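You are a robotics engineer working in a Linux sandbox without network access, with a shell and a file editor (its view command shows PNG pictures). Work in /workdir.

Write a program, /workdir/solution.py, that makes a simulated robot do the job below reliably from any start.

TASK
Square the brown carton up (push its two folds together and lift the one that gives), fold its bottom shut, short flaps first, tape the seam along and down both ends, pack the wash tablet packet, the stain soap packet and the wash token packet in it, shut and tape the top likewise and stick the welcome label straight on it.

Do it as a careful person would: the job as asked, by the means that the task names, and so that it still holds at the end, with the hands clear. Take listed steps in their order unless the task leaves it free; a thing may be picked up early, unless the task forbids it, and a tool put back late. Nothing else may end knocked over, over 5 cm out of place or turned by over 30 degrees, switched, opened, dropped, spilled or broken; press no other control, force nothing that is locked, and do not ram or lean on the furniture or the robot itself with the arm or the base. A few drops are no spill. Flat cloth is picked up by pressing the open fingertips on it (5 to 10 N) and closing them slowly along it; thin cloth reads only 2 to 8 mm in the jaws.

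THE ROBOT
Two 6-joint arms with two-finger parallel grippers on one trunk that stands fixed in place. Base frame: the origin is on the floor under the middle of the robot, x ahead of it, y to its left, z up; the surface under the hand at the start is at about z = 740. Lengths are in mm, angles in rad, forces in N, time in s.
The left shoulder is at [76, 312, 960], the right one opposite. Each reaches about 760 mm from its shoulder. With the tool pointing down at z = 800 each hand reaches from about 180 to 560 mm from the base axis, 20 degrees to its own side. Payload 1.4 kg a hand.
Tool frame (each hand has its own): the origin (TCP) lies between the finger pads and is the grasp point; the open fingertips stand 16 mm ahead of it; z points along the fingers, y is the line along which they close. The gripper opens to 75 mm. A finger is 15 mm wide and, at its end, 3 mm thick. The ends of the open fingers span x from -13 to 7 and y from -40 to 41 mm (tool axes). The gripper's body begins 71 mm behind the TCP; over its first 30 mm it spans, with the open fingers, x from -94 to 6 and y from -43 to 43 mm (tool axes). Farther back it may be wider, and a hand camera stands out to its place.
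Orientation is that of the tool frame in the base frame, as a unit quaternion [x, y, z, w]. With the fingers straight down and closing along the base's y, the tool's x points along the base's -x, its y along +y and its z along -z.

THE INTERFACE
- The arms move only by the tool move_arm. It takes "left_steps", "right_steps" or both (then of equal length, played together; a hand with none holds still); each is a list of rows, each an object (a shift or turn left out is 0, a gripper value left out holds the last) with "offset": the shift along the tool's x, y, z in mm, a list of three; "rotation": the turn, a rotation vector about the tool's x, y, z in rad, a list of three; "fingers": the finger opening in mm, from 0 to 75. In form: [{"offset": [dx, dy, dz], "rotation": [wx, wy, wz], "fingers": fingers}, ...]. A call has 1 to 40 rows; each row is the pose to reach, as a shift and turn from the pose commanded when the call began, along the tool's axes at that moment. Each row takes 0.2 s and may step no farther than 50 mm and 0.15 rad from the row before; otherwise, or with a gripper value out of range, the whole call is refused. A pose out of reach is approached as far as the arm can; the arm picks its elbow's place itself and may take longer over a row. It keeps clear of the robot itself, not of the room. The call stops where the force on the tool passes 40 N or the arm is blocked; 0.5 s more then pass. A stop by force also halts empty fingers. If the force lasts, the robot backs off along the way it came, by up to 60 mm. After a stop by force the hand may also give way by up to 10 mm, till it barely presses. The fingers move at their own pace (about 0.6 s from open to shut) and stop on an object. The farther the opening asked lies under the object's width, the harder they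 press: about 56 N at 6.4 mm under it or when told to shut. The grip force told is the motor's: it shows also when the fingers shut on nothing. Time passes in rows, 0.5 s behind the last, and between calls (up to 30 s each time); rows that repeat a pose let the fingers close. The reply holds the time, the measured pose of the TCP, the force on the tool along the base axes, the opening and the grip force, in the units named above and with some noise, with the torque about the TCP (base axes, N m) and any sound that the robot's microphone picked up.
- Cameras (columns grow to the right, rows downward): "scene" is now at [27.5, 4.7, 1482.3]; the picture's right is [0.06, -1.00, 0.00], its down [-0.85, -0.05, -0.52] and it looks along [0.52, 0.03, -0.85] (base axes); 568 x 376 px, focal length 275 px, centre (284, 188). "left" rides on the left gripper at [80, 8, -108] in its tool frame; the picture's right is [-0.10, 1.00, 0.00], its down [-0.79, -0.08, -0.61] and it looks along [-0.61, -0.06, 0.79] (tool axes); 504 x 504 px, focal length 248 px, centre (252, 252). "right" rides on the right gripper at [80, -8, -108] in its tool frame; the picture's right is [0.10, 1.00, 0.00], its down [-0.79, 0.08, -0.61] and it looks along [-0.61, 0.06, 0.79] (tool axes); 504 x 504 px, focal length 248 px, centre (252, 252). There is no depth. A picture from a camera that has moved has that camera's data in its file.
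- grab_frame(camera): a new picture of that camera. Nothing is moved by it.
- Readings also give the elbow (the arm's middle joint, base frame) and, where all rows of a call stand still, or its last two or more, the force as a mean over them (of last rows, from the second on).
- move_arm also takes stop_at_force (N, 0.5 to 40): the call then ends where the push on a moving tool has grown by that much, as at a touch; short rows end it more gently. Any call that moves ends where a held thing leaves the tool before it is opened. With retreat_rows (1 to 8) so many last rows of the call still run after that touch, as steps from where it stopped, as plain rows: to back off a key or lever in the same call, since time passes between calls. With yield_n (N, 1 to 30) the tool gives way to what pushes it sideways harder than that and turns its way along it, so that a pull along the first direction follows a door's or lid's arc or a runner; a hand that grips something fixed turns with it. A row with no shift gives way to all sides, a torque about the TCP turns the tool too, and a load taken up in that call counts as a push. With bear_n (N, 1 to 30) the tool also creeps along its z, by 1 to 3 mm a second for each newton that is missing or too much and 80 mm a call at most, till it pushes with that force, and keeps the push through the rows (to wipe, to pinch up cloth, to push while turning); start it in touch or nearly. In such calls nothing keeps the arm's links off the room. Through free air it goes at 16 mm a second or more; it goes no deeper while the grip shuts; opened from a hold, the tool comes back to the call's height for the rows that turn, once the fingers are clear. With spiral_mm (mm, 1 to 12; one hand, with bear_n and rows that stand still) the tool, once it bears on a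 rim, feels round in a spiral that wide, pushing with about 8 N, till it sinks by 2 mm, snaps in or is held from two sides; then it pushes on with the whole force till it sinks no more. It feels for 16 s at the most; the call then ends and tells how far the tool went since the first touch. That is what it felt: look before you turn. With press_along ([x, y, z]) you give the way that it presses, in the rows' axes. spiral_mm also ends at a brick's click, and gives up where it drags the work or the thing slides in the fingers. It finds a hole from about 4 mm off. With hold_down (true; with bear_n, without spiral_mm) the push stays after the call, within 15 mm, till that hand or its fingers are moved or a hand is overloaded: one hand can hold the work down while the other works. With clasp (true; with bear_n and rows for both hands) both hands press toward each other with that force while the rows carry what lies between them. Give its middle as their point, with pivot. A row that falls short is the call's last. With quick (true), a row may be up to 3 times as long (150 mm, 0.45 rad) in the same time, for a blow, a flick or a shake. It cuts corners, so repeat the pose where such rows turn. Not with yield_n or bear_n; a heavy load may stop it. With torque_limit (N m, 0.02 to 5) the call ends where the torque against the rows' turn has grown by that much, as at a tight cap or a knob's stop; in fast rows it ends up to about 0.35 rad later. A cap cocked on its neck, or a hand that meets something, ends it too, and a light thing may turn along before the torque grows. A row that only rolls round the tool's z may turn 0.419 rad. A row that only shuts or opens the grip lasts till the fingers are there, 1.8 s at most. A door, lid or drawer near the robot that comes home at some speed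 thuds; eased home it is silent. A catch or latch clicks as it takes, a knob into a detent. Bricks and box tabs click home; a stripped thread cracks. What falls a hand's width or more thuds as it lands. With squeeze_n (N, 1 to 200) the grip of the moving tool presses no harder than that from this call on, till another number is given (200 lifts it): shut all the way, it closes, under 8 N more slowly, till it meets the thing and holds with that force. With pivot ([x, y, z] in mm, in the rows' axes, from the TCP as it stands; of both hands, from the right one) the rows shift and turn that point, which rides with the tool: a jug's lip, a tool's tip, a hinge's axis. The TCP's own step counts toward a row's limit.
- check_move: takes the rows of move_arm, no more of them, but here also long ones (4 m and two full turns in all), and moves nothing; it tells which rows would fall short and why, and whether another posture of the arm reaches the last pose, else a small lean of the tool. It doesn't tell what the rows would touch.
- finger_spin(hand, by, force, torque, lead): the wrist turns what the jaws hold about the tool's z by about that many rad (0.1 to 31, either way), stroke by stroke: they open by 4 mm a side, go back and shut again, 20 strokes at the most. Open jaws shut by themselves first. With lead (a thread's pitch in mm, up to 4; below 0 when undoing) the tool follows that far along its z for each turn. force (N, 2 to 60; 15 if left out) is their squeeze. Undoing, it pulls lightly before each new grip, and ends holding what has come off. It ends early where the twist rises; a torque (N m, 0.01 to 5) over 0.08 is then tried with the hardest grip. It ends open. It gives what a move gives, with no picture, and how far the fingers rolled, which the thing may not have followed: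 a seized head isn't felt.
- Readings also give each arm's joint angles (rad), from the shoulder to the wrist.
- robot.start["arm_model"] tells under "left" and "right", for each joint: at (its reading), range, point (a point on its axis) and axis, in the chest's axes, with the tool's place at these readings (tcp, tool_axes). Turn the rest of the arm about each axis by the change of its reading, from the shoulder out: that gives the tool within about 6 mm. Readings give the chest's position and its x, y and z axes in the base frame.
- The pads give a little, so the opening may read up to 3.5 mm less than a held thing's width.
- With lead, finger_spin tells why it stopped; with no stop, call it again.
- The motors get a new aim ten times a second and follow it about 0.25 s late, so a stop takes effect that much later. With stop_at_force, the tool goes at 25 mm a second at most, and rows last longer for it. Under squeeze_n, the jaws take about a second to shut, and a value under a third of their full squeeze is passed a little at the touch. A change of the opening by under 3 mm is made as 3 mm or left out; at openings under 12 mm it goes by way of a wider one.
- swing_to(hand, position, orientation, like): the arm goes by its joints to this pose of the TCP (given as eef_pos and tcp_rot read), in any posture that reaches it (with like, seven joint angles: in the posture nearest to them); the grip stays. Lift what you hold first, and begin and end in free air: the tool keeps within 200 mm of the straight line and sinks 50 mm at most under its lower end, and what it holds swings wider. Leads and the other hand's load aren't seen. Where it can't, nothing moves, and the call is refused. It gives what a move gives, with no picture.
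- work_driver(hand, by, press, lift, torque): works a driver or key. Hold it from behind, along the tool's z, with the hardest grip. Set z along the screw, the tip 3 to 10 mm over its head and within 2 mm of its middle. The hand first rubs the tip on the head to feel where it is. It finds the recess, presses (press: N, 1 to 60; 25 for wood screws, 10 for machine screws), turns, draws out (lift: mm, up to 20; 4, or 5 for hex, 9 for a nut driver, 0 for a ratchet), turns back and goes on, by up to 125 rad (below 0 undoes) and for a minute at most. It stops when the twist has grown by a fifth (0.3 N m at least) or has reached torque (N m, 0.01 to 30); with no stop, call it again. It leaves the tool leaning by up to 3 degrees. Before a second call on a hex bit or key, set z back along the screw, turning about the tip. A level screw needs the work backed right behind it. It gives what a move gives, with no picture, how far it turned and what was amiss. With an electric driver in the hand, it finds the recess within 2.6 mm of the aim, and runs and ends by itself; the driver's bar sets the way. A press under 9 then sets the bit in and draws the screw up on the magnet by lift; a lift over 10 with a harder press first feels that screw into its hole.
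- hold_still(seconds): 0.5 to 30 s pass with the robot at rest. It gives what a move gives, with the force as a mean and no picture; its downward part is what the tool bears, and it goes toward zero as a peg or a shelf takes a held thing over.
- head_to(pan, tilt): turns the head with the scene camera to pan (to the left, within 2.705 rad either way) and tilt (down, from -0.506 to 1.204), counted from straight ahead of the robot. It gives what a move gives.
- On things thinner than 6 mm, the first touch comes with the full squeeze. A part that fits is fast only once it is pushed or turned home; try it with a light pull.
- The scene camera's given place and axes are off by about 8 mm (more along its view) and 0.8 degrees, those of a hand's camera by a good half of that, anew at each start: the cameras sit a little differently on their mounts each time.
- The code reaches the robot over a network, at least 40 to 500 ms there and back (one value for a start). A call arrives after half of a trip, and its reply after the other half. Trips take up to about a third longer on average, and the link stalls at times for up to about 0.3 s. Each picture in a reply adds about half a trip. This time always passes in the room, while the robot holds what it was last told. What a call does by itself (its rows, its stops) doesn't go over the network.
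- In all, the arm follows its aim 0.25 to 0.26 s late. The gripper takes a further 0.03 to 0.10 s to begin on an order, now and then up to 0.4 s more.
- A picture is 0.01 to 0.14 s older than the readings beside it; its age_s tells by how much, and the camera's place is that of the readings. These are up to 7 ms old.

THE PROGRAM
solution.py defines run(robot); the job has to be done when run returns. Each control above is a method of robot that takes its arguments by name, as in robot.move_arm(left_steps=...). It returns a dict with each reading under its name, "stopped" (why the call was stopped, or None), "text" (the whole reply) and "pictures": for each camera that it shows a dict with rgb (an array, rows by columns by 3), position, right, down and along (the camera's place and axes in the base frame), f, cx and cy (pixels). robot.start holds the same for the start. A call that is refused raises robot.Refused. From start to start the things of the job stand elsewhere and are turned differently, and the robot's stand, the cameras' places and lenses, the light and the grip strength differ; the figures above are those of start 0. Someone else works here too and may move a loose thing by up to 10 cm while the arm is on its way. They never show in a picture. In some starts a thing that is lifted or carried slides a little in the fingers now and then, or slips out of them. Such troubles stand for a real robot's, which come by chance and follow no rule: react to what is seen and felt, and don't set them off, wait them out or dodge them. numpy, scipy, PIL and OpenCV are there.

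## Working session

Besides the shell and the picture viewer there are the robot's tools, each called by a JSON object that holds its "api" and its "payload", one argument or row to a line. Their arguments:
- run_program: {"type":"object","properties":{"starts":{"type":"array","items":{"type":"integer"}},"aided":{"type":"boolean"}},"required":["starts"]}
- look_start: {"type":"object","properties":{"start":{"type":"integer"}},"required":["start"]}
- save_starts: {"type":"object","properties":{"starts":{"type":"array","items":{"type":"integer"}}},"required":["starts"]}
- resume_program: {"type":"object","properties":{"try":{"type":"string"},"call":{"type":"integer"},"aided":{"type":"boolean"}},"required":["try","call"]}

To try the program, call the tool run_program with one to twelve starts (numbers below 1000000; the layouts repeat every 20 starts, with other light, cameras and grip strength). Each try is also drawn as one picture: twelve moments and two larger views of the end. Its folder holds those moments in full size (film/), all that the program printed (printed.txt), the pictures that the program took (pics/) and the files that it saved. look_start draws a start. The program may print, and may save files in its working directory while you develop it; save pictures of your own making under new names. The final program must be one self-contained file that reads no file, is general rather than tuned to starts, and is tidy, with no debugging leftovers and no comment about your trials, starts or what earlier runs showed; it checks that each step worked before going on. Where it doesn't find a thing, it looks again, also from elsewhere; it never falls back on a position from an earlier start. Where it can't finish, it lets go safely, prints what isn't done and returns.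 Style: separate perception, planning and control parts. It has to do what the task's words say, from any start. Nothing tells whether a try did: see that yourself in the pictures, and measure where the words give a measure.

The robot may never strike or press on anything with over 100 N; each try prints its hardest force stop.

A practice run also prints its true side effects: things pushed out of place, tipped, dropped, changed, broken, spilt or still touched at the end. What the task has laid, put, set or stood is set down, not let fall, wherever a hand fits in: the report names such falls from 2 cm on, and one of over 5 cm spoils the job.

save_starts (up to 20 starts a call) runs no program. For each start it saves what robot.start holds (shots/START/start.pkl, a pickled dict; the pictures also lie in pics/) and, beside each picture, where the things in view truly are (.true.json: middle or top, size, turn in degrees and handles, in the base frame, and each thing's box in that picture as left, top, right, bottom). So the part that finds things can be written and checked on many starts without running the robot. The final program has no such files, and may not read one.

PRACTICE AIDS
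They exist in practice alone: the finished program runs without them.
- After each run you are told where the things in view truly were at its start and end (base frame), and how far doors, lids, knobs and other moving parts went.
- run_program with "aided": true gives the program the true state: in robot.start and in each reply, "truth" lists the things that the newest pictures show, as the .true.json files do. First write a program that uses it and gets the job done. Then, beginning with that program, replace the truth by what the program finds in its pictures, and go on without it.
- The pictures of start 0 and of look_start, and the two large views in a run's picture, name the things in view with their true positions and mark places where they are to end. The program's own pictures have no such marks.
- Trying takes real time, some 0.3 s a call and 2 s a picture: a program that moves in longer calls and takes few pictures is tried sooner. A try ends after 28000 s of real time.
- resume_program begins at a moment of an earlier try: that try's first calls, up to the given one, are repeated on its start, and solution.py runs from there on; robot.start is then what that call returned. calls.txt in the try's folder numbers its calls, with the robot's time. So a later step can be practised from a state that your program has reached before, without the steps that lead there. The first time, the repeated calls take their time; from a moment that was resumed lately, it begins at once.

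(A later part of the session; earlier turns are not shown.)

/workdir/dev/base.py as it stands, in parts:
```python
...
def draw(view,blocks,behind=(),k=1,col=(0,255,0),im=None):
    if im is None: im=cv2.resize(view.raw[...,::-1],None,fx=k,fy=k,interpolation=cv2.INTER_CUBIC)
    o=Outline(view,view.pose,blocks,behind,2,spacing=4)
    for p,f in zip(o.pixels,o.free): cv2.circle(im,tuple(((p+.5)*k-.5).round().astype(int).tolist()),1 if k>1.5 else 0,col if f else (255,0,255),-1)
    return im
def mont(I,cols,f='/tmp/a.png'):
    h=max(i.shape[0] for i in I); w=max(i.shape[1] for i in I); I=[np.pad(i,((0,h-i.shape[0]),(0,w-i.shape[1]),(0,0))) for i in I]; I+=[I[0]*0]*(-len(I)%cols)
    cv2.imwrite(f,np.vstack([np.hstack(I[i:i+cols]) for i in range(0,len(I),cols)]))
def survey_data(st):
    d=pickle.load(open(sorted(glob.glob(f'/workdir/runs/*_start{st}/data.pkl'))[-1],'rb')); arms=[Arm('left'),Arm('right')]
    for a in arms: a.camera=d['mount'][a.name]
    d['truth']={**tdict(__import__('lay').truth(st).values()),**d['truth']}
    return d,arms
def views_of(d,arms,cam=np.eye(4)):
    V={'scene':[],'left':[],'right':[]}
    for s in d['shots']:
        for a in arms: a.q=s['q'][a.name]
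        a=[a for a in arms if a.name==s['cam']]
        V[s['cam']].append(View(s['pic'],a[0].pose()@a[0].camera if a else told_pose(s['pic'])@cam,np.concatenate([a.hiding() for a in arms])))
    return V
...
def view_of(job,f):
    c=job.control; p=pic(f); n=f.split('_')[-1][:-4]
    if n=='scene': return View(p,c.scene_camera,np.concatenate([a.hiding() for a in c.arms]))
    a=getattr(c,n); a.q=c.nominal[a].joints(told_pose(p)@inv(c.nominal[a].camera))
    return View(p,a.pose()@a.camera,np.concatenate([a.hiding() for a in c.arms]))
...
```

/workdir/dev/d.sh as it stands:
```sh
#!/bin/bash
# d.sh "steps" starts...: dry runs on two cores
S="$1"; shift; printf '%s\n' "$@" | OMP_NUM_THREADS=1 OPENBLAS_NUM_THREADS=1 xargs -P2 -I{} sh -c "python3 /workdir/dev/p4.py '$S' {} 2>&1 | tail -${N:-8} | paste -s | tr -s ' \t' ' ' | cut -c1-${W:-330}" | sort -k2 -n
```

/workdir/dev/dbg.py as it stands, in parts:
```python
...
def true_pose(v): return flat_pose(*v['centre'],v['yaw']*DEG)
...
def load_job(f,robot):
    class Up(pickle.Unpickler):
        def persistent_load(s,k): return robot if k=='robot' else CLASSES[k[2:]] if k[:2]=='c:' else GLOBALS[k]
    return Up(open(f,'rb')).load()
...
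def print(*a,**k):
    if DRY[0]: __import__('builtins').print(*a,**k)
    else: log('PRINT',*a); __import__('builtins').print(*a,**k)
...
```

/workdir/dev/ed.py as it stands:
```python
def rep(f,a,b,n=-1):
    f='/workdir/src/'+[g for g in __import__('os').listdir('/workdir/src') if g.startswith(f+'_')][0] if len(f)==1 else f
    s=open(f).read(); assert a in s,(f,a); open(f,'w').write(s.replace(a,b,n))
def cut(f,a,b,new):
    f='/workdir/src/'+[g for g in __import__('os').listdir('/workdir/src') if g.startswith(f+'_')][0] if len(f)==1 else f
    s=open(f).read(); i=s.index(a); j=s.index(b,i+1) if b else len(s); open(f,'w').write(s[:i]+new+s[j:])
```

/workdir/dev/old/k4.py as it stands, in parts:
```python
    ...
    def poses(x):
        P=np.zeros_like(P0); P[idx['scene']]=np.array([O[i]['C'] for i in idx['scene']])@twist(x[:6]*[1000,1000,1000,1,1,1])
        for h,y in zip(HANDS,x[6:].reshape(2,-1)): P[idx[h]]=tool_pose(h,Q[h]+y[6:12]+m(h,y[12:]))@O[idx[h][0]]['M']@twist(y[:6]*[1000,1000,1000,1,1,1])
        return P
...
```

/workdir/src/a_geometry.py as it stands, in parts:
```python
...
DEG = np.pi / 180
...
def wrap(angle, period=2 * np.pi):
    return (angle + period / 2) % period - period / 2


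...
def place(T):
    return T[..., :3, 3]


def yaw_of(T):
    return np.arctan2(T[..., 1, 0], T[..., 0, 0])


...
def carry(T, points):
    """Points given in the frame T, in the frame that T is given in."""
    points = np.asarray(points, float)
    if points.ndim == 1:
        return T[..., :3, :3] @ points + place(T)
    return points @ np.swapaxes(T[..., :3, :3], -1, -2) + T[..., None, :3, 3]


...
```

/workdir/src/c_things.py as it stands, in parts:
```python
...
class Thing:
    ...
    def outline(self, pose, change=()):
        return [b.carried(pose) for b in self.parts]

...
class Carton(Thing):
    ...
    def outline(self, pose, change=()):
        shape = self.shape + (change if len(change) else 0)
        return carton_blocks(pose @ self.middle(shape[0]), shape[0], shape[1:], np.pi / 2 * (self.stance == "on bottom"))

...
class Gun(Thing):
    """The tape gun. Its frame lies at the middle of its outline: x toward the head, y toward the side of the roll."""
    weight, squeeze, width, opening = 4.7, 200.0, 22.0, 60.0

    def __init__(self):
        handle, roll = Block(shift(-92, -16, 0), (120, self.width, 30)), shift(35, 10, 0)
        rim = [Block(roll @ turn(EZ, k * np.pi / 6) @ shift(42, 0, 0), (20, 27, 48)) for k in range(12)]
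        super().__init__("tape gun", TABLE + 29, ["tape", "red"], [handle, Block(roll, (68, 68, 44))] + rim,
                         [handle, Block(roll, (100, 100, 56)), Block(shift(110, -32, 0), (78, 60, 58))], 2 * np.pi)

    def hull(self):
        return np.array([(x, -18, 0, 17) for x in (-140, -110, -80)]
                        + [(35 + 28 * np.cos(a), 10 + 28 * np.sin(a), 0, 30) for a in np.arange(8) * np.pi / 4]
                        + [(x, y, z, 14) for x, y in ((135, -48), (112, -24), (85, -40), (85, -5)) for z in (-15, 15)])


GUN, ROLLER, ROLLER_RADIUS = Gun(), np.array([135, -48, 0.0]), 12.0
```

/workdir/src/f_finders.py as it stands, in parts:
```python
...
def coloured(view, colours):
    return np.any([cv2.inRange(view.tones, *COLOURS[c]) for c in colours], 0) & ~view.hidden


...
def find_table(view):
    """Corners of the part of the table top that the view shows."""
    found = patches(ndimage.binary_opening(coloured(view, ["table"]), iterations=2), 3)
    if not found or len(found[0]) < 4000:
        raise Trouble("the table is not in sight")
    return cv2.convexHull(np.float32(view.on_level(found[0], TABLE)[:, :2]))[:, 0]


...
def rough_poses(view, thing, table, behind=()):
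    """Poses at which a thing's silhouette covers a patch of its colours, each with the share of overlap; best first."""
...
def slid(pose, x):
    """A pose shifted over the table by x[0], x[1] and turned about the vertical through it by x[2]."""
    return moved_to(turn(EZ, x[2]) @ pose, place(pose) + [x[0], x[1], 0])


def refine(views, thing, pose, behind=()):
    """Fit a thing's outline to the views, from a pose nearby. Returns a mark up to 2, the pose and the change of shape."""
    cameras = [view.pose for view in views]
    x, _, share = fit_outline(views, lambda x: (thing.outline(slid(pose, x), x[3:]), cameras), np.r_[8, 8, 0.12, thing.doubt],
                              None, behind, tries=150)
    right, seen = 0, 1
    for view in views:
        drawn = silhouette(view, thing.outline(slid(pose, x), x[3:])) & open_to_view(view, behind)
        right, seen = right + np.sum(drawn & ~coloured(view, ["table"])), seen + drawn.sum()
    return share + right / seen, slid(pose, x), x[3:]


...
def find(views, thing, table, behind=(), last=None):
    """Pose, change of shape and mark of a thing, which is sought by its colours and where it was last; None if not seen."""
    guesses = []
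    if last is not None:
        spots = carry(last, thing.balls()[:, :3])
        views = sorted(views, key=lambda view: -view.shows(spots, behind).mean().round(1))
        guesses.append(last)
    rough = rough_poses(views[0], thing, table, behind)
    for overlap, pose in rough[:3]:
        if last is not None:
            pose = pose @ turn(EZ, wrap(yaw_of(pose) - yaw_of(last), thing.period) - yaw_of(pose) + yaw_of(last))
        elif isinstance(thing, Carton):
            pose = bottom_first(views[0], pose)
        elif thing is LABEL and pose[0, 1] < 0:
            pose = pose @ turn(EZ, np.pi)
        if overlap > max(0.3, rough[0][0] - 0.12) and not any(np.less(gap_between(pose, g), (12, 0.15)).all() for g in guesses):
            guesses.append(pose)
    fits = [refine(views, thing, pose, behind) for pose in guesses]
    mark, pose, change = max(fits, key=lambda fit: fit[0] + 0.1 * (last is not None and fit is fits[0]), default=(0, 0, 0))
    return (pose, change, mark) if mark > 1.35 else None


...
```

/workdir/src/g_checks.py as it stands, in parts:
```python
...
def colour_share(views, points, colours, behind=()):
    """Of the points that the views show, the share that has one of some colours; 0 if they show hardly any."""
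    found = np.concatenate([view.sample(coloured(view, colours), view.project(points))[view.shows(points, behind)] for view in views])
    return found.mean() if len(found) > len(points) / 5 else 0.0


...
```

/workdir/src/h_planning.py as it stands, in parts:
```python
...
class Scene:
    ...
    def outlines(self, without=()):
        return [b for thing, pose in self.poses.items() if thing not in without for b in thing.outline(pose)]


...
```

```bash
cd /workdir/dev; ls ../runs/092_start15/pics | head -5; ls ../runs/092_start15/*.pkl; ls ../shots 2>/dev/null | head -30; cat > t_gun.py <<'E'
from base import *
job=load_job('/workdir/runs/092_start15/ck_1-find_49.pkl',None)[0]
c=job.control; sc=c.scene
F=sorted(glob.glob('/workdir/runs/092_start15/pics/*scene.png'))
v=view_of(job,F[0]); print(F[0])
r=rough_poses(v,GUN,sc.table,sc.outlines([GUN]))
for o,p in r[:8]: print(round(o,2),place(p).round(),round(yaw_of(p)/DEG), refine([v],GUN,p,sc.outlines([GUN]))[0])
im=draw(v,GUN.outline(sc.poses[GUN]),k=3)
m=coloured(v,GUN.colours); 
im2=cv2.resize(np.uint8(m)[...,None].repeat(3,2)*255,None,fx=3,fy=3,interpolation=0)
mont([im[300:900,1000:],im2[300:900,1000:]],2)
E
python3 t_gun.py
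```

```text
000_left.json
000_left.png
000_right.json
000_right.png
000_scene.json
../runs/092_start15/ck_1-find_49.pkl
../runs/092_start15/ck_2-make_92.pkl
../runs/092_start15/ck_3-square_143.pkl
../runs/092_start15/ck_4-stand_168.pkl
../runs/092_start15/ck_5-fold_304.pkl
../runs/092_start15/ck_fold_long_flap_272.pkl
../runs/092_start15/ck_fold_long_flap_303.pkl
../runs/092_start15/ck_fold_long_flap_338.pkl
../runs/092_start15/ck_fold_short_flaps_227.pkl
../runs/092_start15/ck_slide_flat_105.pkl
../runs/092_start15/ck_true_up_205.pkl
../runs/092_start15/ck_turn_by_flap_188.pkl
../runs/092_start15/ck_turn_by_flap_243.pkl
0
1
10
11
12
13
14
15
16
17
18
19
2
3
4
5
6
7
8
9
/workdir/runs/092_start15/pics/000_scene.png
0.41 [ 388. -485.  769.] 0 1.4163586536434545
0.41 [ 393. -485.  769.] 15 1.4544050544050544
0.4 [ 440. -483.  769.] 135 1.2115079526502055
0.38 [ 389. -457.  769.] -53 1.1695035460992909
0.38 [ 425. -468.  769.] -173 1.3254990341274953
0.33 [ 406. -448.  769.] -98 1.34177496225689
```

View /tmp/a.png

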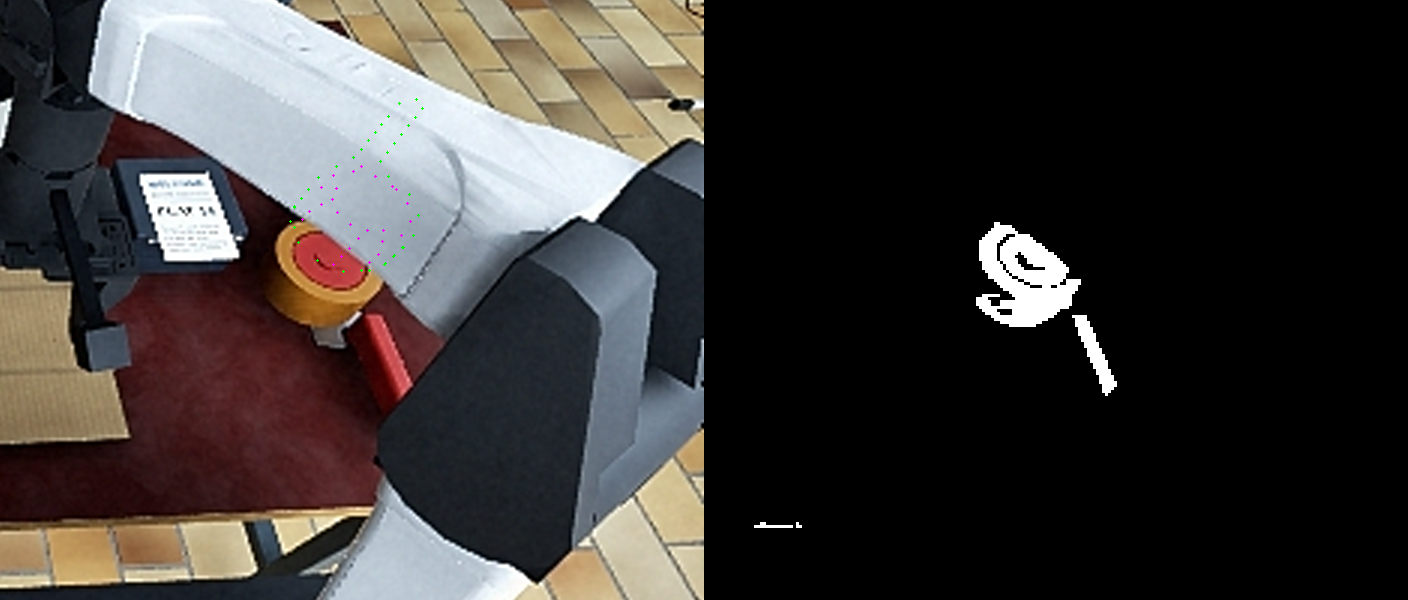

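```bash
cd /workdir/dev; ls ../runs/092_start15/pics/*scene.png | head -3; sed -i 's/v=view_of(job,F\[0\]); print(F\[0\])/c.right.q=c.right.joints(rest_pose(c.right)); c.left.q=c.left.joints(rest_pose(c.left)); v=view_of(job,F[1]); print(F[1])/' t_gun.py; python3 t_gun.py
```

```text
../runs/092_start15/pics/000_scene.png
../runs/092_start15/pics/007_scene.png
../runs/092_start15/pics/064_scene.png
/workdir/runs/092_start15/pics/007_scene.png
0.54 [ 452. -534.  769.] 0 1.8357015192135835
0.52 [ 514. -546.  769.] 135 1.818416014747938
0.5 [ 502. -498.  769.] -135 1.8858098423315814
0.44 [ 471. -526.  769.] -53 1.2707222081110827
0.39 [ 475. -508.  769.] -82 1.47955223880597
0.03 [599.  42. 769.] -173 0.8069682151589241
0.03 [606.  36. 769.] 158 1.061899313501144
0.03 [588.  56. 769.] -150 0.965967365967366
```

View /tmp/a.png

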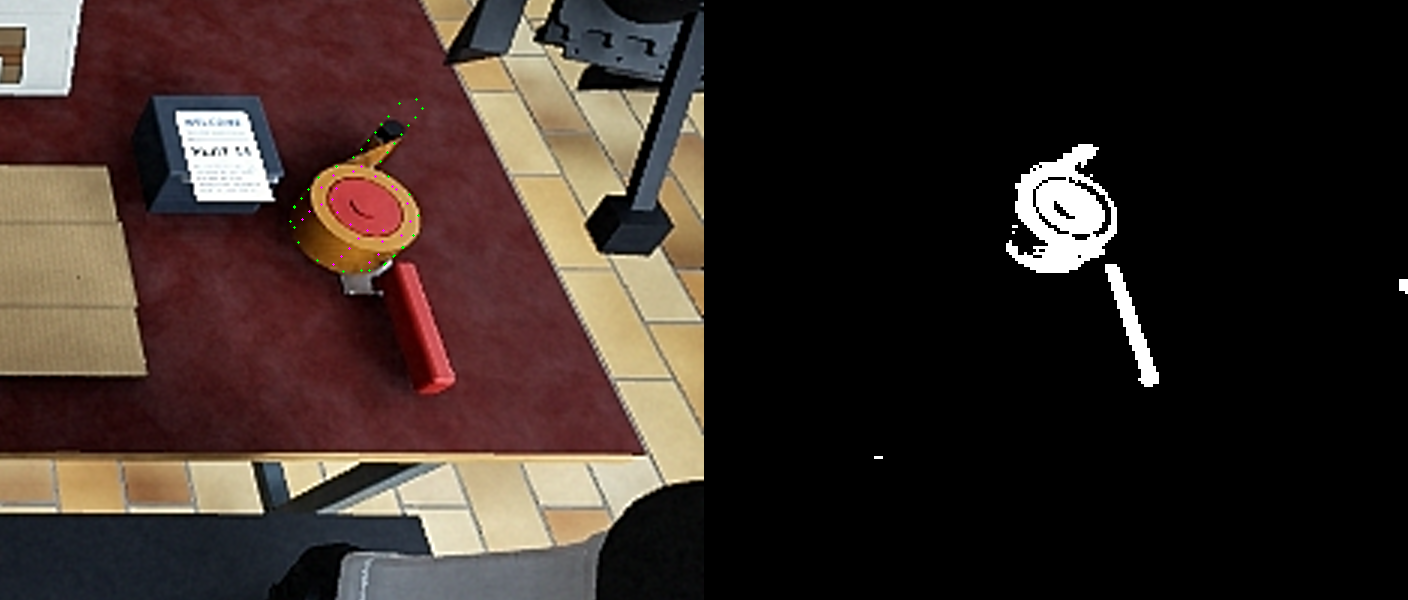

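```bash
cd /workdir/dev; python3 - <<'E'
from ed import *
rep('c','''    weight, squeeze, width, opening = 4.7, 200.0, 22.0, 60.0
''','''    weight, squeeze, width, opening = 4.7, 200.0, 22.0, 60.0
    handle_top = [(x, -16, 15) for x in range(-140, -45, 8)]
''')
rep('f','''    right, seen = 0, 1
''','''    if thing is GUN:        # its round roll alone would fit at any yaw
        share *= min(1.0, 0.2 + 1.5 * colour_share(views, carry(slid(pose, x), GUN.handle_top), ["red"], behind))
    right, seen = 0, 1
''')
rep('f','for overlap, pose in rough[:3]:','for overlap, pose in rough[:4]:')
E
cat > t_gun2.py <<'E'
from base import *
for st in map(int,sys.argv[1:]):
    try: d,arms=survey_data(st)
    except Exception as e: print(st,'no data'); continue
    V=views_of(d,arms); t=d['truth']; g=[v for n,v in t.items() if 'gun' in n][0]; T=true_pose(g)
    out=[]
    for v in V['scene'][:2]:
        table=find_table(v)
        r=rough_poses(v,GUN,table)
        out.append([(round(o,2),round(wrap(yaw_of(p)-yaw_of(T))/DEG),round(refine([v],GUN,p)[0],2)) for o,p in r[:4]])
    print(st,place(T).round(),round(yaw_of(T)/DEG),*out)
E
python3 t_gun.py; python3 t_gun2.py $(seq 0 15) 2>&1 | sed 's/np.float64//g' | cut -c1-260
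```

```text
/workdir/runs/092_start15/pics/007_scene.png
0.54 [ 452. -534.  769.] 0 1.8357015192135835
0.52 [ 514. -546.  769.] 135 1.1011746381095255
0.5 [ 502. -498.  769.] -135 1.147348303870043
0.44 [ 471. -526.  769.] -53 0.8578189838428156
0.39 [ 475. -508.  769.] -82 0.8795522410411444
0.03 [599.  42. 769.] -173 0.4469682165000287
0.03 [606.  36. 769.] 158 0.5418993154382952
0.03 [588.  56. 769.] -150 0.4859673677555053
0 [ 428. -510.  769.] -5 [((0.58), 5, (1.86)), ((0.56), 132, (1.09)), ((0.47), -48, (0.93)), ((0.44), -70, (0.88))] [((0.58), 5, (1.84)), ((0.56), 132, (1.09)), ((0.46), -48, (0.87)), ((0.42), -130, (0.85))]
1 [ 436. -517.  769.] -7 [((0.57), 134, (1.07)), ((0.57), -1, (1.73)), ((0.49), -46, (0.86)), ((0.43), -151, (0.84))] [((0.57), 134, (1.08)), ((0.57), -1, (1.81)), ((0.49), -46, (0.87)), ((0.44), -151, (0.85))]
2 [ 474. -407.  769.] -2 [((0.64), 2, (1.9)), ((0.6), 137, (1.07)), ((0.51), -43, (0.91)), ((0.5), 174, (0.92))] [((0.64), 2, (1.87)), ((0.61), 137, (1.09)), ((0.51), 174, (0.92)), ((0.51), -43, (0.87))]
3 [ 397. -412.  769.] -12 [((0.61), 4, (1.72)), ((0.57), 139, (1.07)), ((0.51), -41, (0.9)), ((0.48), -176, (0.87))] [((0.61), 4, (1.73)), ((0.57), 139, (1.05)), ((0.51), -33, (0.88)), ((0.47), -168, (0.88))]
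4 [ 348. -518.  769.] 2 [((0.59), 5, (1.82)), ((0.47), 133, (1.08)), ((0.46), 118, (0.98)), ((0.44), 95, (0.97))] [((0.59), 5, (1.85)), ((0.48), 133, (1.08)), ((0.44), -62, (0.89)), ((0.44), 95, (0.99))]
5 [ 354. -438.  769.] -2 [((0.6), 2, (1.78)), ((0.56), 137, (1.08)), ((0.48), -58, (0.9)), ((0.48), 167, (0.93))] [((0.6), 2, (1.81)), ((0.55), 137, (1.08)), ((0.47), -51, (0.84)), ((0.46), -88, (0.91))]
6 [ 416. -441.  769.] 0 [((0.6), 0, (1.7)), ((0.56), 135, (1.08)), ((0.5), 157, (0.93)), ((0.5), -53, (0.91))] [((0.59), 7, (1.75)), ((0.55), 135, (1.09)), ((0.49), -53, (0.92)), ((0.48), 172, (0.86))]
7 [ 456. -511.  769.] 3 [((0.58), 4, (1.78)), ((0.58), 132, (1.1)), ((0.5), -56, (0.9)), ((0.45), -161, (0.88))] [((0.59), 4, (1.78)), ((0.58), 132, (1.1)), ((0.5), -56, (0.89)), ((0.45), -161, (0.86))]
8 [ 504. -388.  769.] -2 [((0.6), 2, (1.87)), ((0.59), 137, (1.09)), ((0.5), -36, (0.9)), ((0.47), -163, (1.05))] [((0.62), 2, (1.84)), ((0.6), 137, (1.09)), ((0.49), -43, (0.94)), ((0.47), -148, (1.1))]
9 [ 454. -474.  769.] -15 [((0.6), 0, (1.71)), ((0.57), 135, (1.06)), ((0.52), -38, (0.86)), ((0.45), -150, (0.82))] [((0.59), 0, (1.74)), ((0.57), 135, (1.06)), ((0.51), -38, (0.87)), ((0.44), -150, (0.82))]
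10 no data
11 no data
12 no data
13 no data
14 no data
15 no data
```

```bash
cd /workdir/src; cat r_job.py s_carton.py
```

```text
# ======================================================================================================================
# The job
# ======================================================================================================================


class Worker:
    """What all steps share: the scene, the arms, the eyes, and ways of getting hands to a thing."""

    def __init__(self, robot):
        self.scene, self.carton = Scene(), Carton()
        self.control = Control(robot, self.scene)
        self.eyes = Eyes(self.control, self.carton)
        self.left, self.right = self.arms = self.control.arms
        self.stations = None
        self.taken_from = {}        # for each thing, the poses from which it has been picked up

    def around(self, *things):
        """The blocks to keep off while working on some things."""
        return self.scene.blocks(things + ("table",))

    def ways(self, moves, work, *things):
        return {move.arm: move.path(work, self.around(*things)) for move in moves}

    def mark(self, moves, work, *things):
        return min(move.best(work, self.around(*things), None, HOPELESS)[0] for move in moves)

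    def low_route(self, thing, goal):
        """The way of a small thing to a goal: just over the table or, if packets are in the way, just over them."""
        scene, start = self.scene, self.scene.poses[thing]
        low = (thing, self.carton) if self.carton.flat() else (thing,)
        way = shift(0, 0, 14) @ slide_route(thing, start, goal, self.around(*low), scene.table, 20)
        if clearance(carry_balls(way[1:-1], thing.balls()), self.around(*low)).min() < 5:
            way = shift(0, 0, 48) @ slide_route(thing, start, goal, self.around(*low, *PACKETS), scene.table, 20)
        return np.r_[start[None], way, goal[None]]

    def go_to_start(self, paths, opening):
        """Bring hands to where their paths begin; a hand that is in the way goes to rest first."""
        control = self.control
        for arm, path in paths.items():
            needed = arm.balls(arm.joints(path if arm.other not in paths else path[:1])).reshape(-1, 4)
            if ball_gap(needed, arm.other.balls()) < 40:
                control.travel(arm.other, rest_pose(arm.other))
            control.travel(arm, path[0], opening)

    def take(self, arm, thing, pose):
        """Close a hand on a packet or the gun at a tool pose."""
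        control = self.control
        control.follow({arm: pose}, 10)
        control.settle({arm: pose})
        control.grip([arm], 0, squeeze_n=thing.squeeze)
        if not -7 < arm.width - thing.width < 5:
            raise Trouble("the %s was missed" % thing.name)
        self.taken_from.setdefault(thing, []).append(self.scene.poses.pop(thing))
        meant, reached = inv(self.taken_from[thing][-1]) @ np.array([pose, arm.pose()])
        arm.holding, arm.grip = thing, moved_to(meant, [reached[0, 3], meant[1, 3], reached[2, 3]])     # the jaws centre it

    def set_down(self, arm, goal, opening):
        """Lower what a hand holds from just above a pose until it stands, and let go."""
        control, thing, pose = self.control, arm.holding, goal @ arm.grip
        control.settle({arm: shift(0, 0, 12) @ pose}, 3)
        control.follow({arm: shift(0, 0, -12) @ control.aim(arm)}, 5)
        if arm.emptied():
            raise Trouble("the %s has slipped out of the hand" % thing.name)
        arm.holding, self.scene.poses[thing] = None, goal
        control.follow({arm: arm.pressing(pose, -EZ)}, 5)
        control.grip([arm], opening)

    def put_back(self, arm):
        """Lay what a hand holds down where it was picked up."""
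        control, thing = self.control, arm.holding
        spot = self.taken_from[thing][-1]
        control.travel(arm, shift(0, 0, 70) @ spot @ arm.grip, step=25)
        control.follow({arm: shift(0, 0, 12) @ spot @ arm.grip}, 10)
        self.set_down(arm, spot, thing.opening)
        control.lift([arm], 70)
        self.eyes.confirm(thing, [arm])

    def carrying_mark(self, arm, thing, spot):
        """How easy it is for a hand to take a packet or the gun to a spot."""
        if gap_between(spot, self.scene.poses[thing])[0] == 0:
            return 1.0
        return self.mark([carrying_move(arm, thing, self.low_route(thing, spot))], HERE, thing)

    def carry_low(self, arm, thing, spot):
        """Take a packet or the gun to a spot, hardly lifting it."""
        def plan(pose):
            return self.ways([carrying_move(arm, thing, self.low_route(thing, spot))], HERE, thing)

        path = self.approach(thing, plan, thing.opening)[arm]
        self.take(arm, thing, path[1])
        self.control.follow({arm: np.r_[path[2:-2], [shift(0, 0, 14) @ spot @ arm.grip]]}, 15)
        self.set_down(arm, spot, thing.opening)
        self.control.lift([arm], 60)

    def approach(self, thing, plan, opening=0.0):
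        """Go to the start of the paths that plan(pose of the thing) gives, and see that the thing is still there."""
        for _ in range(4):
            pose = self.scene.poses[thing]
            paths = plan(pose)
            self.go_to_start(paths, opening)
            if not self.eyes.glance(thing, paths):
                self.eyes.locate(thing)
            elif np.less(gap_between(pose, self.scene.poses[thing]), (10, 0.09)).all():
                return {arm: self.scene.poses[thing] @ inv(pose) @ path for arm, path in paths.items()}
        raise Trouble("the %s does not stay where it is seen" % thing.name)


def part(paths, which):
    return {arm: path[which] for arm, path in paths.items()}


def dragging(arm, path, load):
    """Commands that press the fingertips down along a path and overcome the friction of what they drag."""
    ahead = unit(np.gradient(place(path @ TIP), axis=0) + 1e-6)
    return np.r_[arm.pressing(path[:1], -load * EZ), arm.pressing(path, load * (0.5 * ahead - EZ))]


BENT = 35 * DEG        # a long flap that leans in this far can be pressed flat from above


class CartonWork(Worker):
    """Squaring, turning and folding the carton."""

    def slide_flat(self):
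        """Slide the flat carton to where both hands can get at its folds."""
        carton, goal = self.carton, self.stations.flat

        def plan(pose):
            route = slide_route(carton, pose, goal, self.around(carton), self.scene.table)
            route = route[:max(3, np.searchsorted(np.maximum.accumulate(gap_between(pose, route)[1]), 50 * DEG))]
            moves = max(flat_sliding_moves(self.arms, route), key=lambda pair: self.mark(pair, HERE, carton))
            return self.ways(moves, HERE, carton)

        for _ in range(6):
            pose = self.scene.poses[carton]
            if np.less(gap_between(pose, goal), (45, 0.2)).all() and self.mark(squaring_moves(self.arms), pose, carton) > 0:
                return
            paths = self.approach(carton, plan)
            self.control.follow(part(paths, 1), 10)
            self.control.follow({arm: dragging(arm, path[1:-1], 6) for arm, path in paths.items()}, 10)
            self.control.lift(self.arms)
            self.scene.poses[carton] = ridden(self.scene.poses[carton], paths, 1, -2)
            self.eyes.confirm(carton, self.arms)

    def square_up(self):
        """Open the flat carton into a tube."""
        carton, height = self.carton, 6.5       # the fingertip has to meet the fold's edge, neither under nor over it
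        for _ in range(7):
            if carton.flat():
                self.slide_flat()
            if carton.shape[0] >= 58 * DEG:
                return
            height += self.lift_fold(height)
            self.eyes.locate(carton)
        raise Trouble("the carton does not open")

    def lift_fold(self, height):
        """Push the two folds together, lift the one that gives, and take it far enough over that the tube stays open.

        Returns by how much higher the fingertip should meet a flat carton that has not opened.
        """
        carton, control, (left, right) = self.carton, self.control, self.arms
        corner = carton.shape[0]
        paths = self.approach(carton, lambda pose: self.ways(squaring_moves(self.arms, corner), pose, carton))
        pose, angles, lifting = self.scene.poses[carton], squaring_angles(corner), Contact(right)
        outward, hinge = pose[:3, 0], carry(pose, [(LONG - SHORT * np.cos(corner)) / 2, 0, 0])
        control.follow(part(paths, 1), 10)
        control.follow({arm: arm.pressing(path[1], -3 * EZ) for arm, path in paths.items()}, 6)
        bar = shift(0, 0, left.tip()[2] - TABLE) @ paths[left][3]
        arc = shift(0, 0, right.tip()[2] - TABLE + height - 3) @ paths[right][3:]
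        barring = shift(14 * -outward + 3 * EZ) @ bar, shift(3 * EZ) @ bar, *[left.pressing(bar, -3 * EZ)] * 3
        for held, gap in zip(barring, (14, 10, 6, 2, -5)):
            control.follow({left: held, right: lifting.command(shift(gap * outward) @ arc[0])}, 6)
            lifting.learn(0.8 * (gap > 0))

        def push(k, force, rise=0.0, step=8.0):
            slope = min(angles[k], 90 * DEG) / 2.5
            inward = -np.cos(slope) * outward - np.sin(slope) * EZ
            control.follow({left: left.pressing(bar, 0.7 * force * outward - 4 * EZ),
                            right: lifting.command(shift(0, 0, rise) @ arc[k], force * inward)}, step)
            lifting.learn(0.6 if angles[k] < 40 * DEG else 0.2)

        def span():
            return np.linalg.norm(left.tip() - right.tip())

        def overshot():
            return np.hypot((right.tip() - hinge) @ outward, right.tip()[2] - TABLE) < SHORT - 16

        def start_opening():
            """Lift the fold of the flat carton under a hard push. The folds come nearer to each other only if it opens."""
            for force in (3, 6, 9):
                push(0, force)
            if overshot():
                return -2.5
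            shut = span()
            for force, rise in ((12, 4), (13, 12), (14, 22)):
                push(0, force, rise)
            for force in (14, 20):
                push(1, force)
                push(2, 9)
                if span() < shut - 3:
                    return -1.5 * overshot()
            return 2.0

        higher = start_opening() if carton.flat() else 0.0
        if higher:
            push(0, 6, 4)
            push(0, 0, 4)
            carton.expect(corner=(8, 10))
        else:
            for k in range(3 if carton.flat() else 0, len(angles)):
                push(k, np.interp(angles[k], np.array([30, 45, 60]) * DEG, [9, 5, 4]))
            for k in np.flatnonzero(angles > 70 * DEG)[-2::-1]:
                push(k, 0, step=12)
            carton.expect(corner=(75, 10))
        control.follow({arm: shift(-arm.side * 35 * outward + 25 * EZ) @ arm.pose() for arm in self.arms}, 10)
        self.scene.poses[carton] = pose @ shift(SHORT / 2 * (np.cos(carton.shape[0]) - np.cos(corner)), 0, 0)
        return higher

    def clasp(self, goal, spin):
        """Take the carton between both hands to a place, spinning it about the line between them."""
        carton, control = self.carton, self.control
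        paths = self.approach(carton, lambda pose: self.ways(clasp_moves(self.arms, carton, pose, goal, spin)[0], HERE, carton))

        def squeezing(which):
            return {arm: arm.pressing(path[which], 9 * unit(place(paths[arm.other][which] @ TIP) - place(path[which] @ TIP)) + EZ)
                    for arm, path in paths.items()}

        control.follow(part(paths, 1), 15)
        control.settle(part(paths, 1), 3)
        control.follow(part(paths, 2), 8)
        control.follow(squeezing(2), 4)
        control.follow(squeezing(np.s_[3:-3]), 12, 0.08)
        control.follow(squeezing(-3), 5)
        control.follow(part(paths, np.s_[-3:-1]), 6)
        control.follow(part(paths, -1), 15)
        self.scene.poses[carton] = goal

    def move_shut(self, goal):
        """Take the shut carton to a place, in stages if the hands cannot turn it so far at once."""
        carton = self.carton
        for _ in range(5):
            pose = self.scene.poses[carton]
            if np.less(gap_between(pose, nearest_like(goal, pose)), (20, 0.1)).all():
                return
            stages = blend(pose, nearest_like(goal, pose), np.array([1, 0.7, 0.5, 0.3]))
            marks = [self.mark(clasp_moves(self.arms, carton, pose, stage, 0)[0], HERE, carton) for stage in stages]
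            self.clasp(stages[np.argmax(np.minimum(marks, 0.1))], 0)
            self.eyes.confirm(carton, self.arms)

    def stand_up(self):
        """Tip the open tube so that its bottom flaps point up."""
        carton, scene = self.carton, self.scene
        if carton.stance == "lying":
            self.square_up()
            self.tip_up()
        self.eyes.stand_back(watch_pose)
        shapes = [Carton("lying", 70)] + [Carton("on flaps", corner) for corner in (102, 116)]      # seen from its other end
        seen = likeliest(self.control.view(), shapes, scene.table, scene.outlines([carton]))
        carton.stance = seen.stance
        carton.expect(corner=(seen.shape[0] / DEG, 10), long=(0, 4), short=(0, 4))
        self.eyes.locate(carton)
        if carton.stance == "lying":
            raise Trouble("the carton did not stand up")

    def tip_up(self):
        """Lift the lying tube by its near upper flap, over its far edge, until it stands."""
        carton, control, station = self.carton, self.control, self.stations.crosswise["on flaps"]

        def plan(pose):
            goals = [shift(-share * max(station[0, 3] - 315, 0), 0, 0) @ station for share in (0, 0.5, 1)]
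            moves = [tipping_move(arm, carton, tipped(carton, facing_right(pose), goal)) for goal in goals for arm in self.arms]
            marks = [self.mark([move], HERE, carton) - 0.1 * (k // 2) for k, move in enumerate(moves)]
            plan.goal = goals[np.argmax(marks) // 2]
            return self.ways([moves[np.argmax(marks)]], HERE, carton)

        (arm, path), = self.approach(carton, plan, 44).items()
        level = np.flatnonzero(gap_between(path[0], path)[1] < 0.1)[-1]
        control.settle({arm: path[0]})
        control.follow({arm: path[1]}, 10)
        control.settle({arm: path[1]})
        control.grip([arm], 20)
        control.follow({arm: path[2:level + 1]}, 8)
        control.grip([arm], 0, squeeze_n=200)
        control.follow({arm: path[level:-1]}, 10, 0.06)
        control.grip([arm], 50)
        control.follow({arm: path[-1]})
        self.scene.poses[carton] = plan.goal

    def turn_over(self):
        """Stand the carton on its taped bottom."""
        carton, station = self.carton, self.stations.flipping
        if carton.stance == "on flaps":
            pose = self.scene.poses[carton]
            if self.mark(clasp_moves(self.arms, carton, pose, nearest_like(station, pose), np.pi)[0], HERE, carton) < 0.3:
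                self.move_shut(station)
            self.clasp(nearest_like(station, self.scene.poses[carton]), np.pi)
            carton.stance = "on bottom"
            carton.expect(corner=(90, 4), long=(0, 4), short=(0, 4))
        self.eyes.locate(carton)
        if seam_taped(self.eyes.views, self.scene.poses[carton] @ shift(0, 0, ON_FLAPS)):
            carton.stance = "on flaps"
            carton.expect(long=(90, 2), short=(90, 2))
            raise Trouble("the carton did not turn over")

    def turn_by_flap(self, goal):
        """Take the carton to a place by one of its upright long flaps."""
        carton, control = self.carton, self.control

        def plan(pose):
            route = slide_route(carton, pose, nearest_like(goal, pose), self.around(carton), self.scene.table)
            moves = [flap_carrying_move(arm, carton, route) for arm in self.arms]
            return self.ways([max(moves, key=lambda move: self.mark([move], HERE, carton))], HERE, carton)

        (arm, path), = self.approach(carton, plan, 50).items()
        control.follow({arm: path[1]}, 12)
        control.settle({arm: path[1]})
        control.grip([arm], 0, squeeze_n=200)
        control.follow({arm: shift(0, 0, 3) @ path[1:-1]}, 12, 0.08)
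        control.settle({arm: path[-2]})
        control.grip([arm], 50)
        control.follow({arm: path[-1]})
        self.scene.poses[carton] = path[-2] @ inv(path[1]) @ self.scene.poses[carton]
        self.eyes.locate(carton)

    def bring(self, goal, moves, facing):
        """See to it that the standing carton is near a station and that some moves can be done on it."""
        carton = self.carton
        for _ in range(4):
            pose = self.scene.poses[carton]
            distance, angle = gap_between(pose, nearest_like(goal, pose))
            if distance < 40 and angle < 0.15 and (self.mark(moves, facing(pose) @ carton.middle(), carton)
                                                   > self.mark(moves, goal @ carton.middle(), carton) - 0.25):
                return
            if carton.shape[[1, 3]].max() < 20 * DEG:
                self.turn_by_flap(goal)
            else:
                self.move_shut(goal)

    def crosswise(self):
        self.bring(self.stations.crosswise[self.carton.stance], crosswise_moves(self.arms, self.carton.stance), facing_right)

    def true_up(self):
        """Make the standing tube square, so that its short flaps fit between the long walls."""
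        carton, control = self.carton, self.control

        def plan(pose):
            route = blend(facing_right(pose), self.stations.crosswise[carton.stance], np.linspace(0, 1, 4))
            return self.ways(truing_moves(self.arms, route, np.linspace(carton.shape[0], past_square, 4)), HERE, carton)

        for _ in range(4):
            skew = np.pi / 2 - carton.shape[0]
            if abs(skew) < 5.5 * DEG:
                return
            past_square = np.pi / 2 + np.clip(skew, -10 * DEG, 10 * DEG)
            paths = self.approach(carton, plan, 50)
            control.follow(part(paths, 1), 12)
            control.settle(part(paths, 1))
            control.grip(self.arms, 0, squeeze_n=200)
            control.follow(part(paths, np.s_[2:-1]), 10, 0.08)
            control.settle(part(paths, -2), 2.5)
            control.grip(self.arms, 50)
            control.follow(part(paths, -1))
            self.scene.poses[carton] = nearest_like(self.stations.crosswise[carton.stance], self.scene.poses[carton])
            carton.expect(corner=(90, 8))
            self.eyes.locate(carton)

    def lengthwise(self):
        self.bring(self.stations.lengthwise[self.carton.stance], closing_moves(self.arms), facing_ahead)

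    def fold_shut(self):
        """Fold the upper flaps in, the short ones first; each of them only if it still stands."""
        carton = self.carton
        if carton.shape[[2, 4]].min() < 45 * DEG:
            self.crosswise()
            if carton.stance == "on flaps":
                self.true_up()
            self.fold_short_flaps()
        for arm in self.arms:
            self.lengthwise()
            if carton.shape[self.long_flap(arm)] < BENT:
                self.fold_long_flap(arm)

    def long_flap(self, arm):
        """The number in the carton's shape of the long flap on a hand's side."""
        return 1 if arm.side * self.scene.poses[self.carton][0, 0] > 0 else 3

    def fold_short_flaps(self):
        """Fold both short flaps in and pinch them against their walls, so that they spring back no higher than level."""
        carton, control = self.carton, self.control
        paths = self.approach(carton, lambda pose: self.ways(short_flap_moves(self.arms), facing_right(pose) @ carton.middle(), carton), 60)
        left_way = facing_right(self.scene.poses[carton])[:3, 0] * -1

        def deep(inset, up=0.0):
            return {arm: shift(arm.side * (18 - inset) * left_way + up * EZ) @ path[-1] for arm, path in paths.items()}

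        control.follow(part(paths, 1), 10)
        control.settle(part(paths, 1), 3)
        control.follow(part(paths, np.s_[2:]), 6)
        control.follow(deep(10, -6), 2, fingers=dict.fromkeys(self.arms, (60, 40)), squeeze_n=15)
        control.follow(deep(3, -10), 2, fingers=dict.fromkeys(self.arms, (40, 30)))
        for opening in (18, 11, 32):
            control.grip(self.arms, opening)
        control.follow(deep(15), 4, fingers=dict.fromkeys(self.arms, (32, 55)), squeeze_n=200)
        control.follow(deep(15, 70), 8)
        control.follow(deep(15, 125), 15)
        carton.expect(corner=(89, 3), long=(0, 4), short=(90, 12))
        self.eyes.locate(carton)
        if not short_flaps_in(self.eyes.views[0], facing_right(self.scene.poses[carton]) @ carton.middle()):
            carton.expect(short=(0, 20))
            raise Trouble("a short flap has not stayed down")

    def fold_long_flap(self, arm):
        """Bend the long flap on a hand's side deep in; it springs back about half way."""
        carton, control = self.carton, self.control
        paths = self.approach(carton, lambda pose: self.ways(long_flap_moves(arm), facing_ahead(pose) @ carton.middle(), carton))
        push, back, work = paths[arm], paths[arm.other], facing_ahead(self.scene.poses[carton]) @ carton.middle()
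        outward, hinge = arm.side * work[:3, 1], carry(work, [0, arm.side * (SHORT + BOARD) / 2, LONG_HINGE])
        control.follow({arm: push[1], arm.other: blend(back[0], back[1], 0.9)}, 10)
        control.settle({arm: push[1], arm.other: back[1]}, 3)
        force, backing = 2.5, 1.0
        for _ in range(30):     # each hand pushes only square to the card, so that it does not slide on it
            inward, up = (hinge - arm.tip()) @ outward, (arm.tip() - hinge)[2]
            angle = np.arctan2(inward, up) + 12 * DEG
            if angle > 99 * DEG or force > 11:
                break
            way, along = -np.cos(angle) * outward - np.sin(angle) * EZ, np.cos(angle) * EZ - np.sin(angle) * outward
            tip = hinge + np.clip(np.hypot(inward, up), 44, 53) * along
            hand = moved_to(blend(push[1], push[-1], np.clip(angle / (90 * DEG), 0, 1)), tip) @ inv(TIP)
            control.follow({arm: arm.pressing(hand, force * way),
                            arm.other: arm.other.pressing(back[1], (backing + 1.2 * force * np.cos(angle)) * outward - EZ)}, 7)
            force = max(force + 0.13 * (tip - arm.tip()) @ way, 0)
            backing += 0.1 * (place(back[1] @ TIP) - arm.other.tip()) @ outward
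        control.follow({arm: shift(0, 0, 4) @ arm.pose(), arm.other: back[0]}, 8)
        control.follow({arm: [shift(y * outward + z * EZ) @ push[-1] for y, z in ((3, 25), (21, 55), (48, 85))]}, 10)
        flap = self.long_flap(arm)
        carton.shape[flap], carton.doubt[flap] = 48 * DEG, 10 * DEG
        self.eyes.confirm(carton, self.arms)
        if self.gauge_long_flap(arm) < BENT:
            raise Trouble("a long flap has not stayed bent")

    def gauge_long_flap(self, arm):
        """Note how far the latest pictures show the long flap on a hand's side to be folded."""
        carton, flap = self.carton, self.long_flap(arm)
        carton.shape[flap] = long_flap_fold(self.eyes.views, carton, self.scene.poses[carton], flap, self.scene.outlines([carton]))
        return carton.shape[flap]


def nearest_like(goal, pose):
    """Of the carton's two like poses at a goal, the one that is turned least from a pose."""
    return goal if goal[:2, 0] @ pose[:2, 0] > 0 else goal @ turn(EZ, np.pi)


def facing_ahead(pose):
    """Of the carton's two like poses, the one whose x points away from the robot."""
    return pose if pose[0, 0] > 0 else pose @ turn(EZ, np.pi)


def facing_right(pose):
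    return pose if pose[1, 0] < 0 else pose @ turn(EZ, np.pi)


def ridden(pose, paths, first, last):
    """Where a thing gets to that lies under the fingertips of both hands while they go along their paths."""
    def line(k):
        a, b = (place(path[k] @ TIP) for path in paths.values())
        return frame((a + b) / 2, EZ, b - a)
    return line(last) @ inv(line(first)) @ pose
```

```bash
cd /workdir/dev; N=6 W=400 ./d.sh 20 0 3 11 13; cat t_rg.py
```

```text
 == 0 [540 280 -92] [320 340 -80] [500 400 -64] FAIL stand the carton up the carton did not stand up stand_up<<module> calls 78
 == 3 make room 21s [540 340 78] [ 440 520 -116] [ 460 420 -158] FAIL stand the carton up the carton did not stand up stand_up<<module> calls 74
 == 11 make room 16s [540 260 94] [420 400 119] [260 420 138] FAIL stand the carton up the carton did not stand up stand_up<<module> calls 73
 == 13 [480 420 169] [340 340 45] [ 500 280 -162] FAIL stand the carton up the carton did not stand up stand_up<<module> calls 73
from base import *
import time
job=load_job(glob.glob('/workdir/runs/092_start15/ck_5-*')[0],None)[0]; arm=job.right
print(xyy(job.scene.poses[GUN]),job.mark([wielding_move(arm)],job.scene.poses[GUN],GUN))
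t=time.time()
def gt(s):
    m=job.carrying_mark(arm,GUN,s); print('  ',xyy(s),round(m,2)); return m
print(xyy(regrip_spot(arm,job.scene,job.stations.taken,gt)),time.time()-t)
# flap gauge
d='/workdir/runs/092_start15'; c=job.control
F=sorted(glob.glob(d+'/pics/*.png'),key=lambda s:int(os.path.basename(s).split('_')[0]))
calls=[int(l.split()[0]) for l in open(d+'/calls.txt') if 'grab_frame' in l][-len(F):]
F=[p for p,k in zip(F[-len(calls):],calls) if 310<=k<=312]; print(F)
V=[view_of(job,p) for p in F[::-1]][::-1]; car=job.carton; P=job.scene.poses[car]
for flap in (1,3):
  for v in V:
    out=[]
    for angle in np.arange(-12,93,8)*DEG:
        blocks = car.outline(P, (angle - car.shape[flap]) * np.eye(5)[flap]); own = blocks.pop(3 * flap - 2)
        rim=Outline(v, v.pose, [own], blocks , 3); out.append((rim.likely.max(1) - 0.25) @ (rim.local[:, 2] > -0.4))
    print(flap,np.round(out).astype(int))
mont([draw(v,car.outline(P)) for v in V],3)
```

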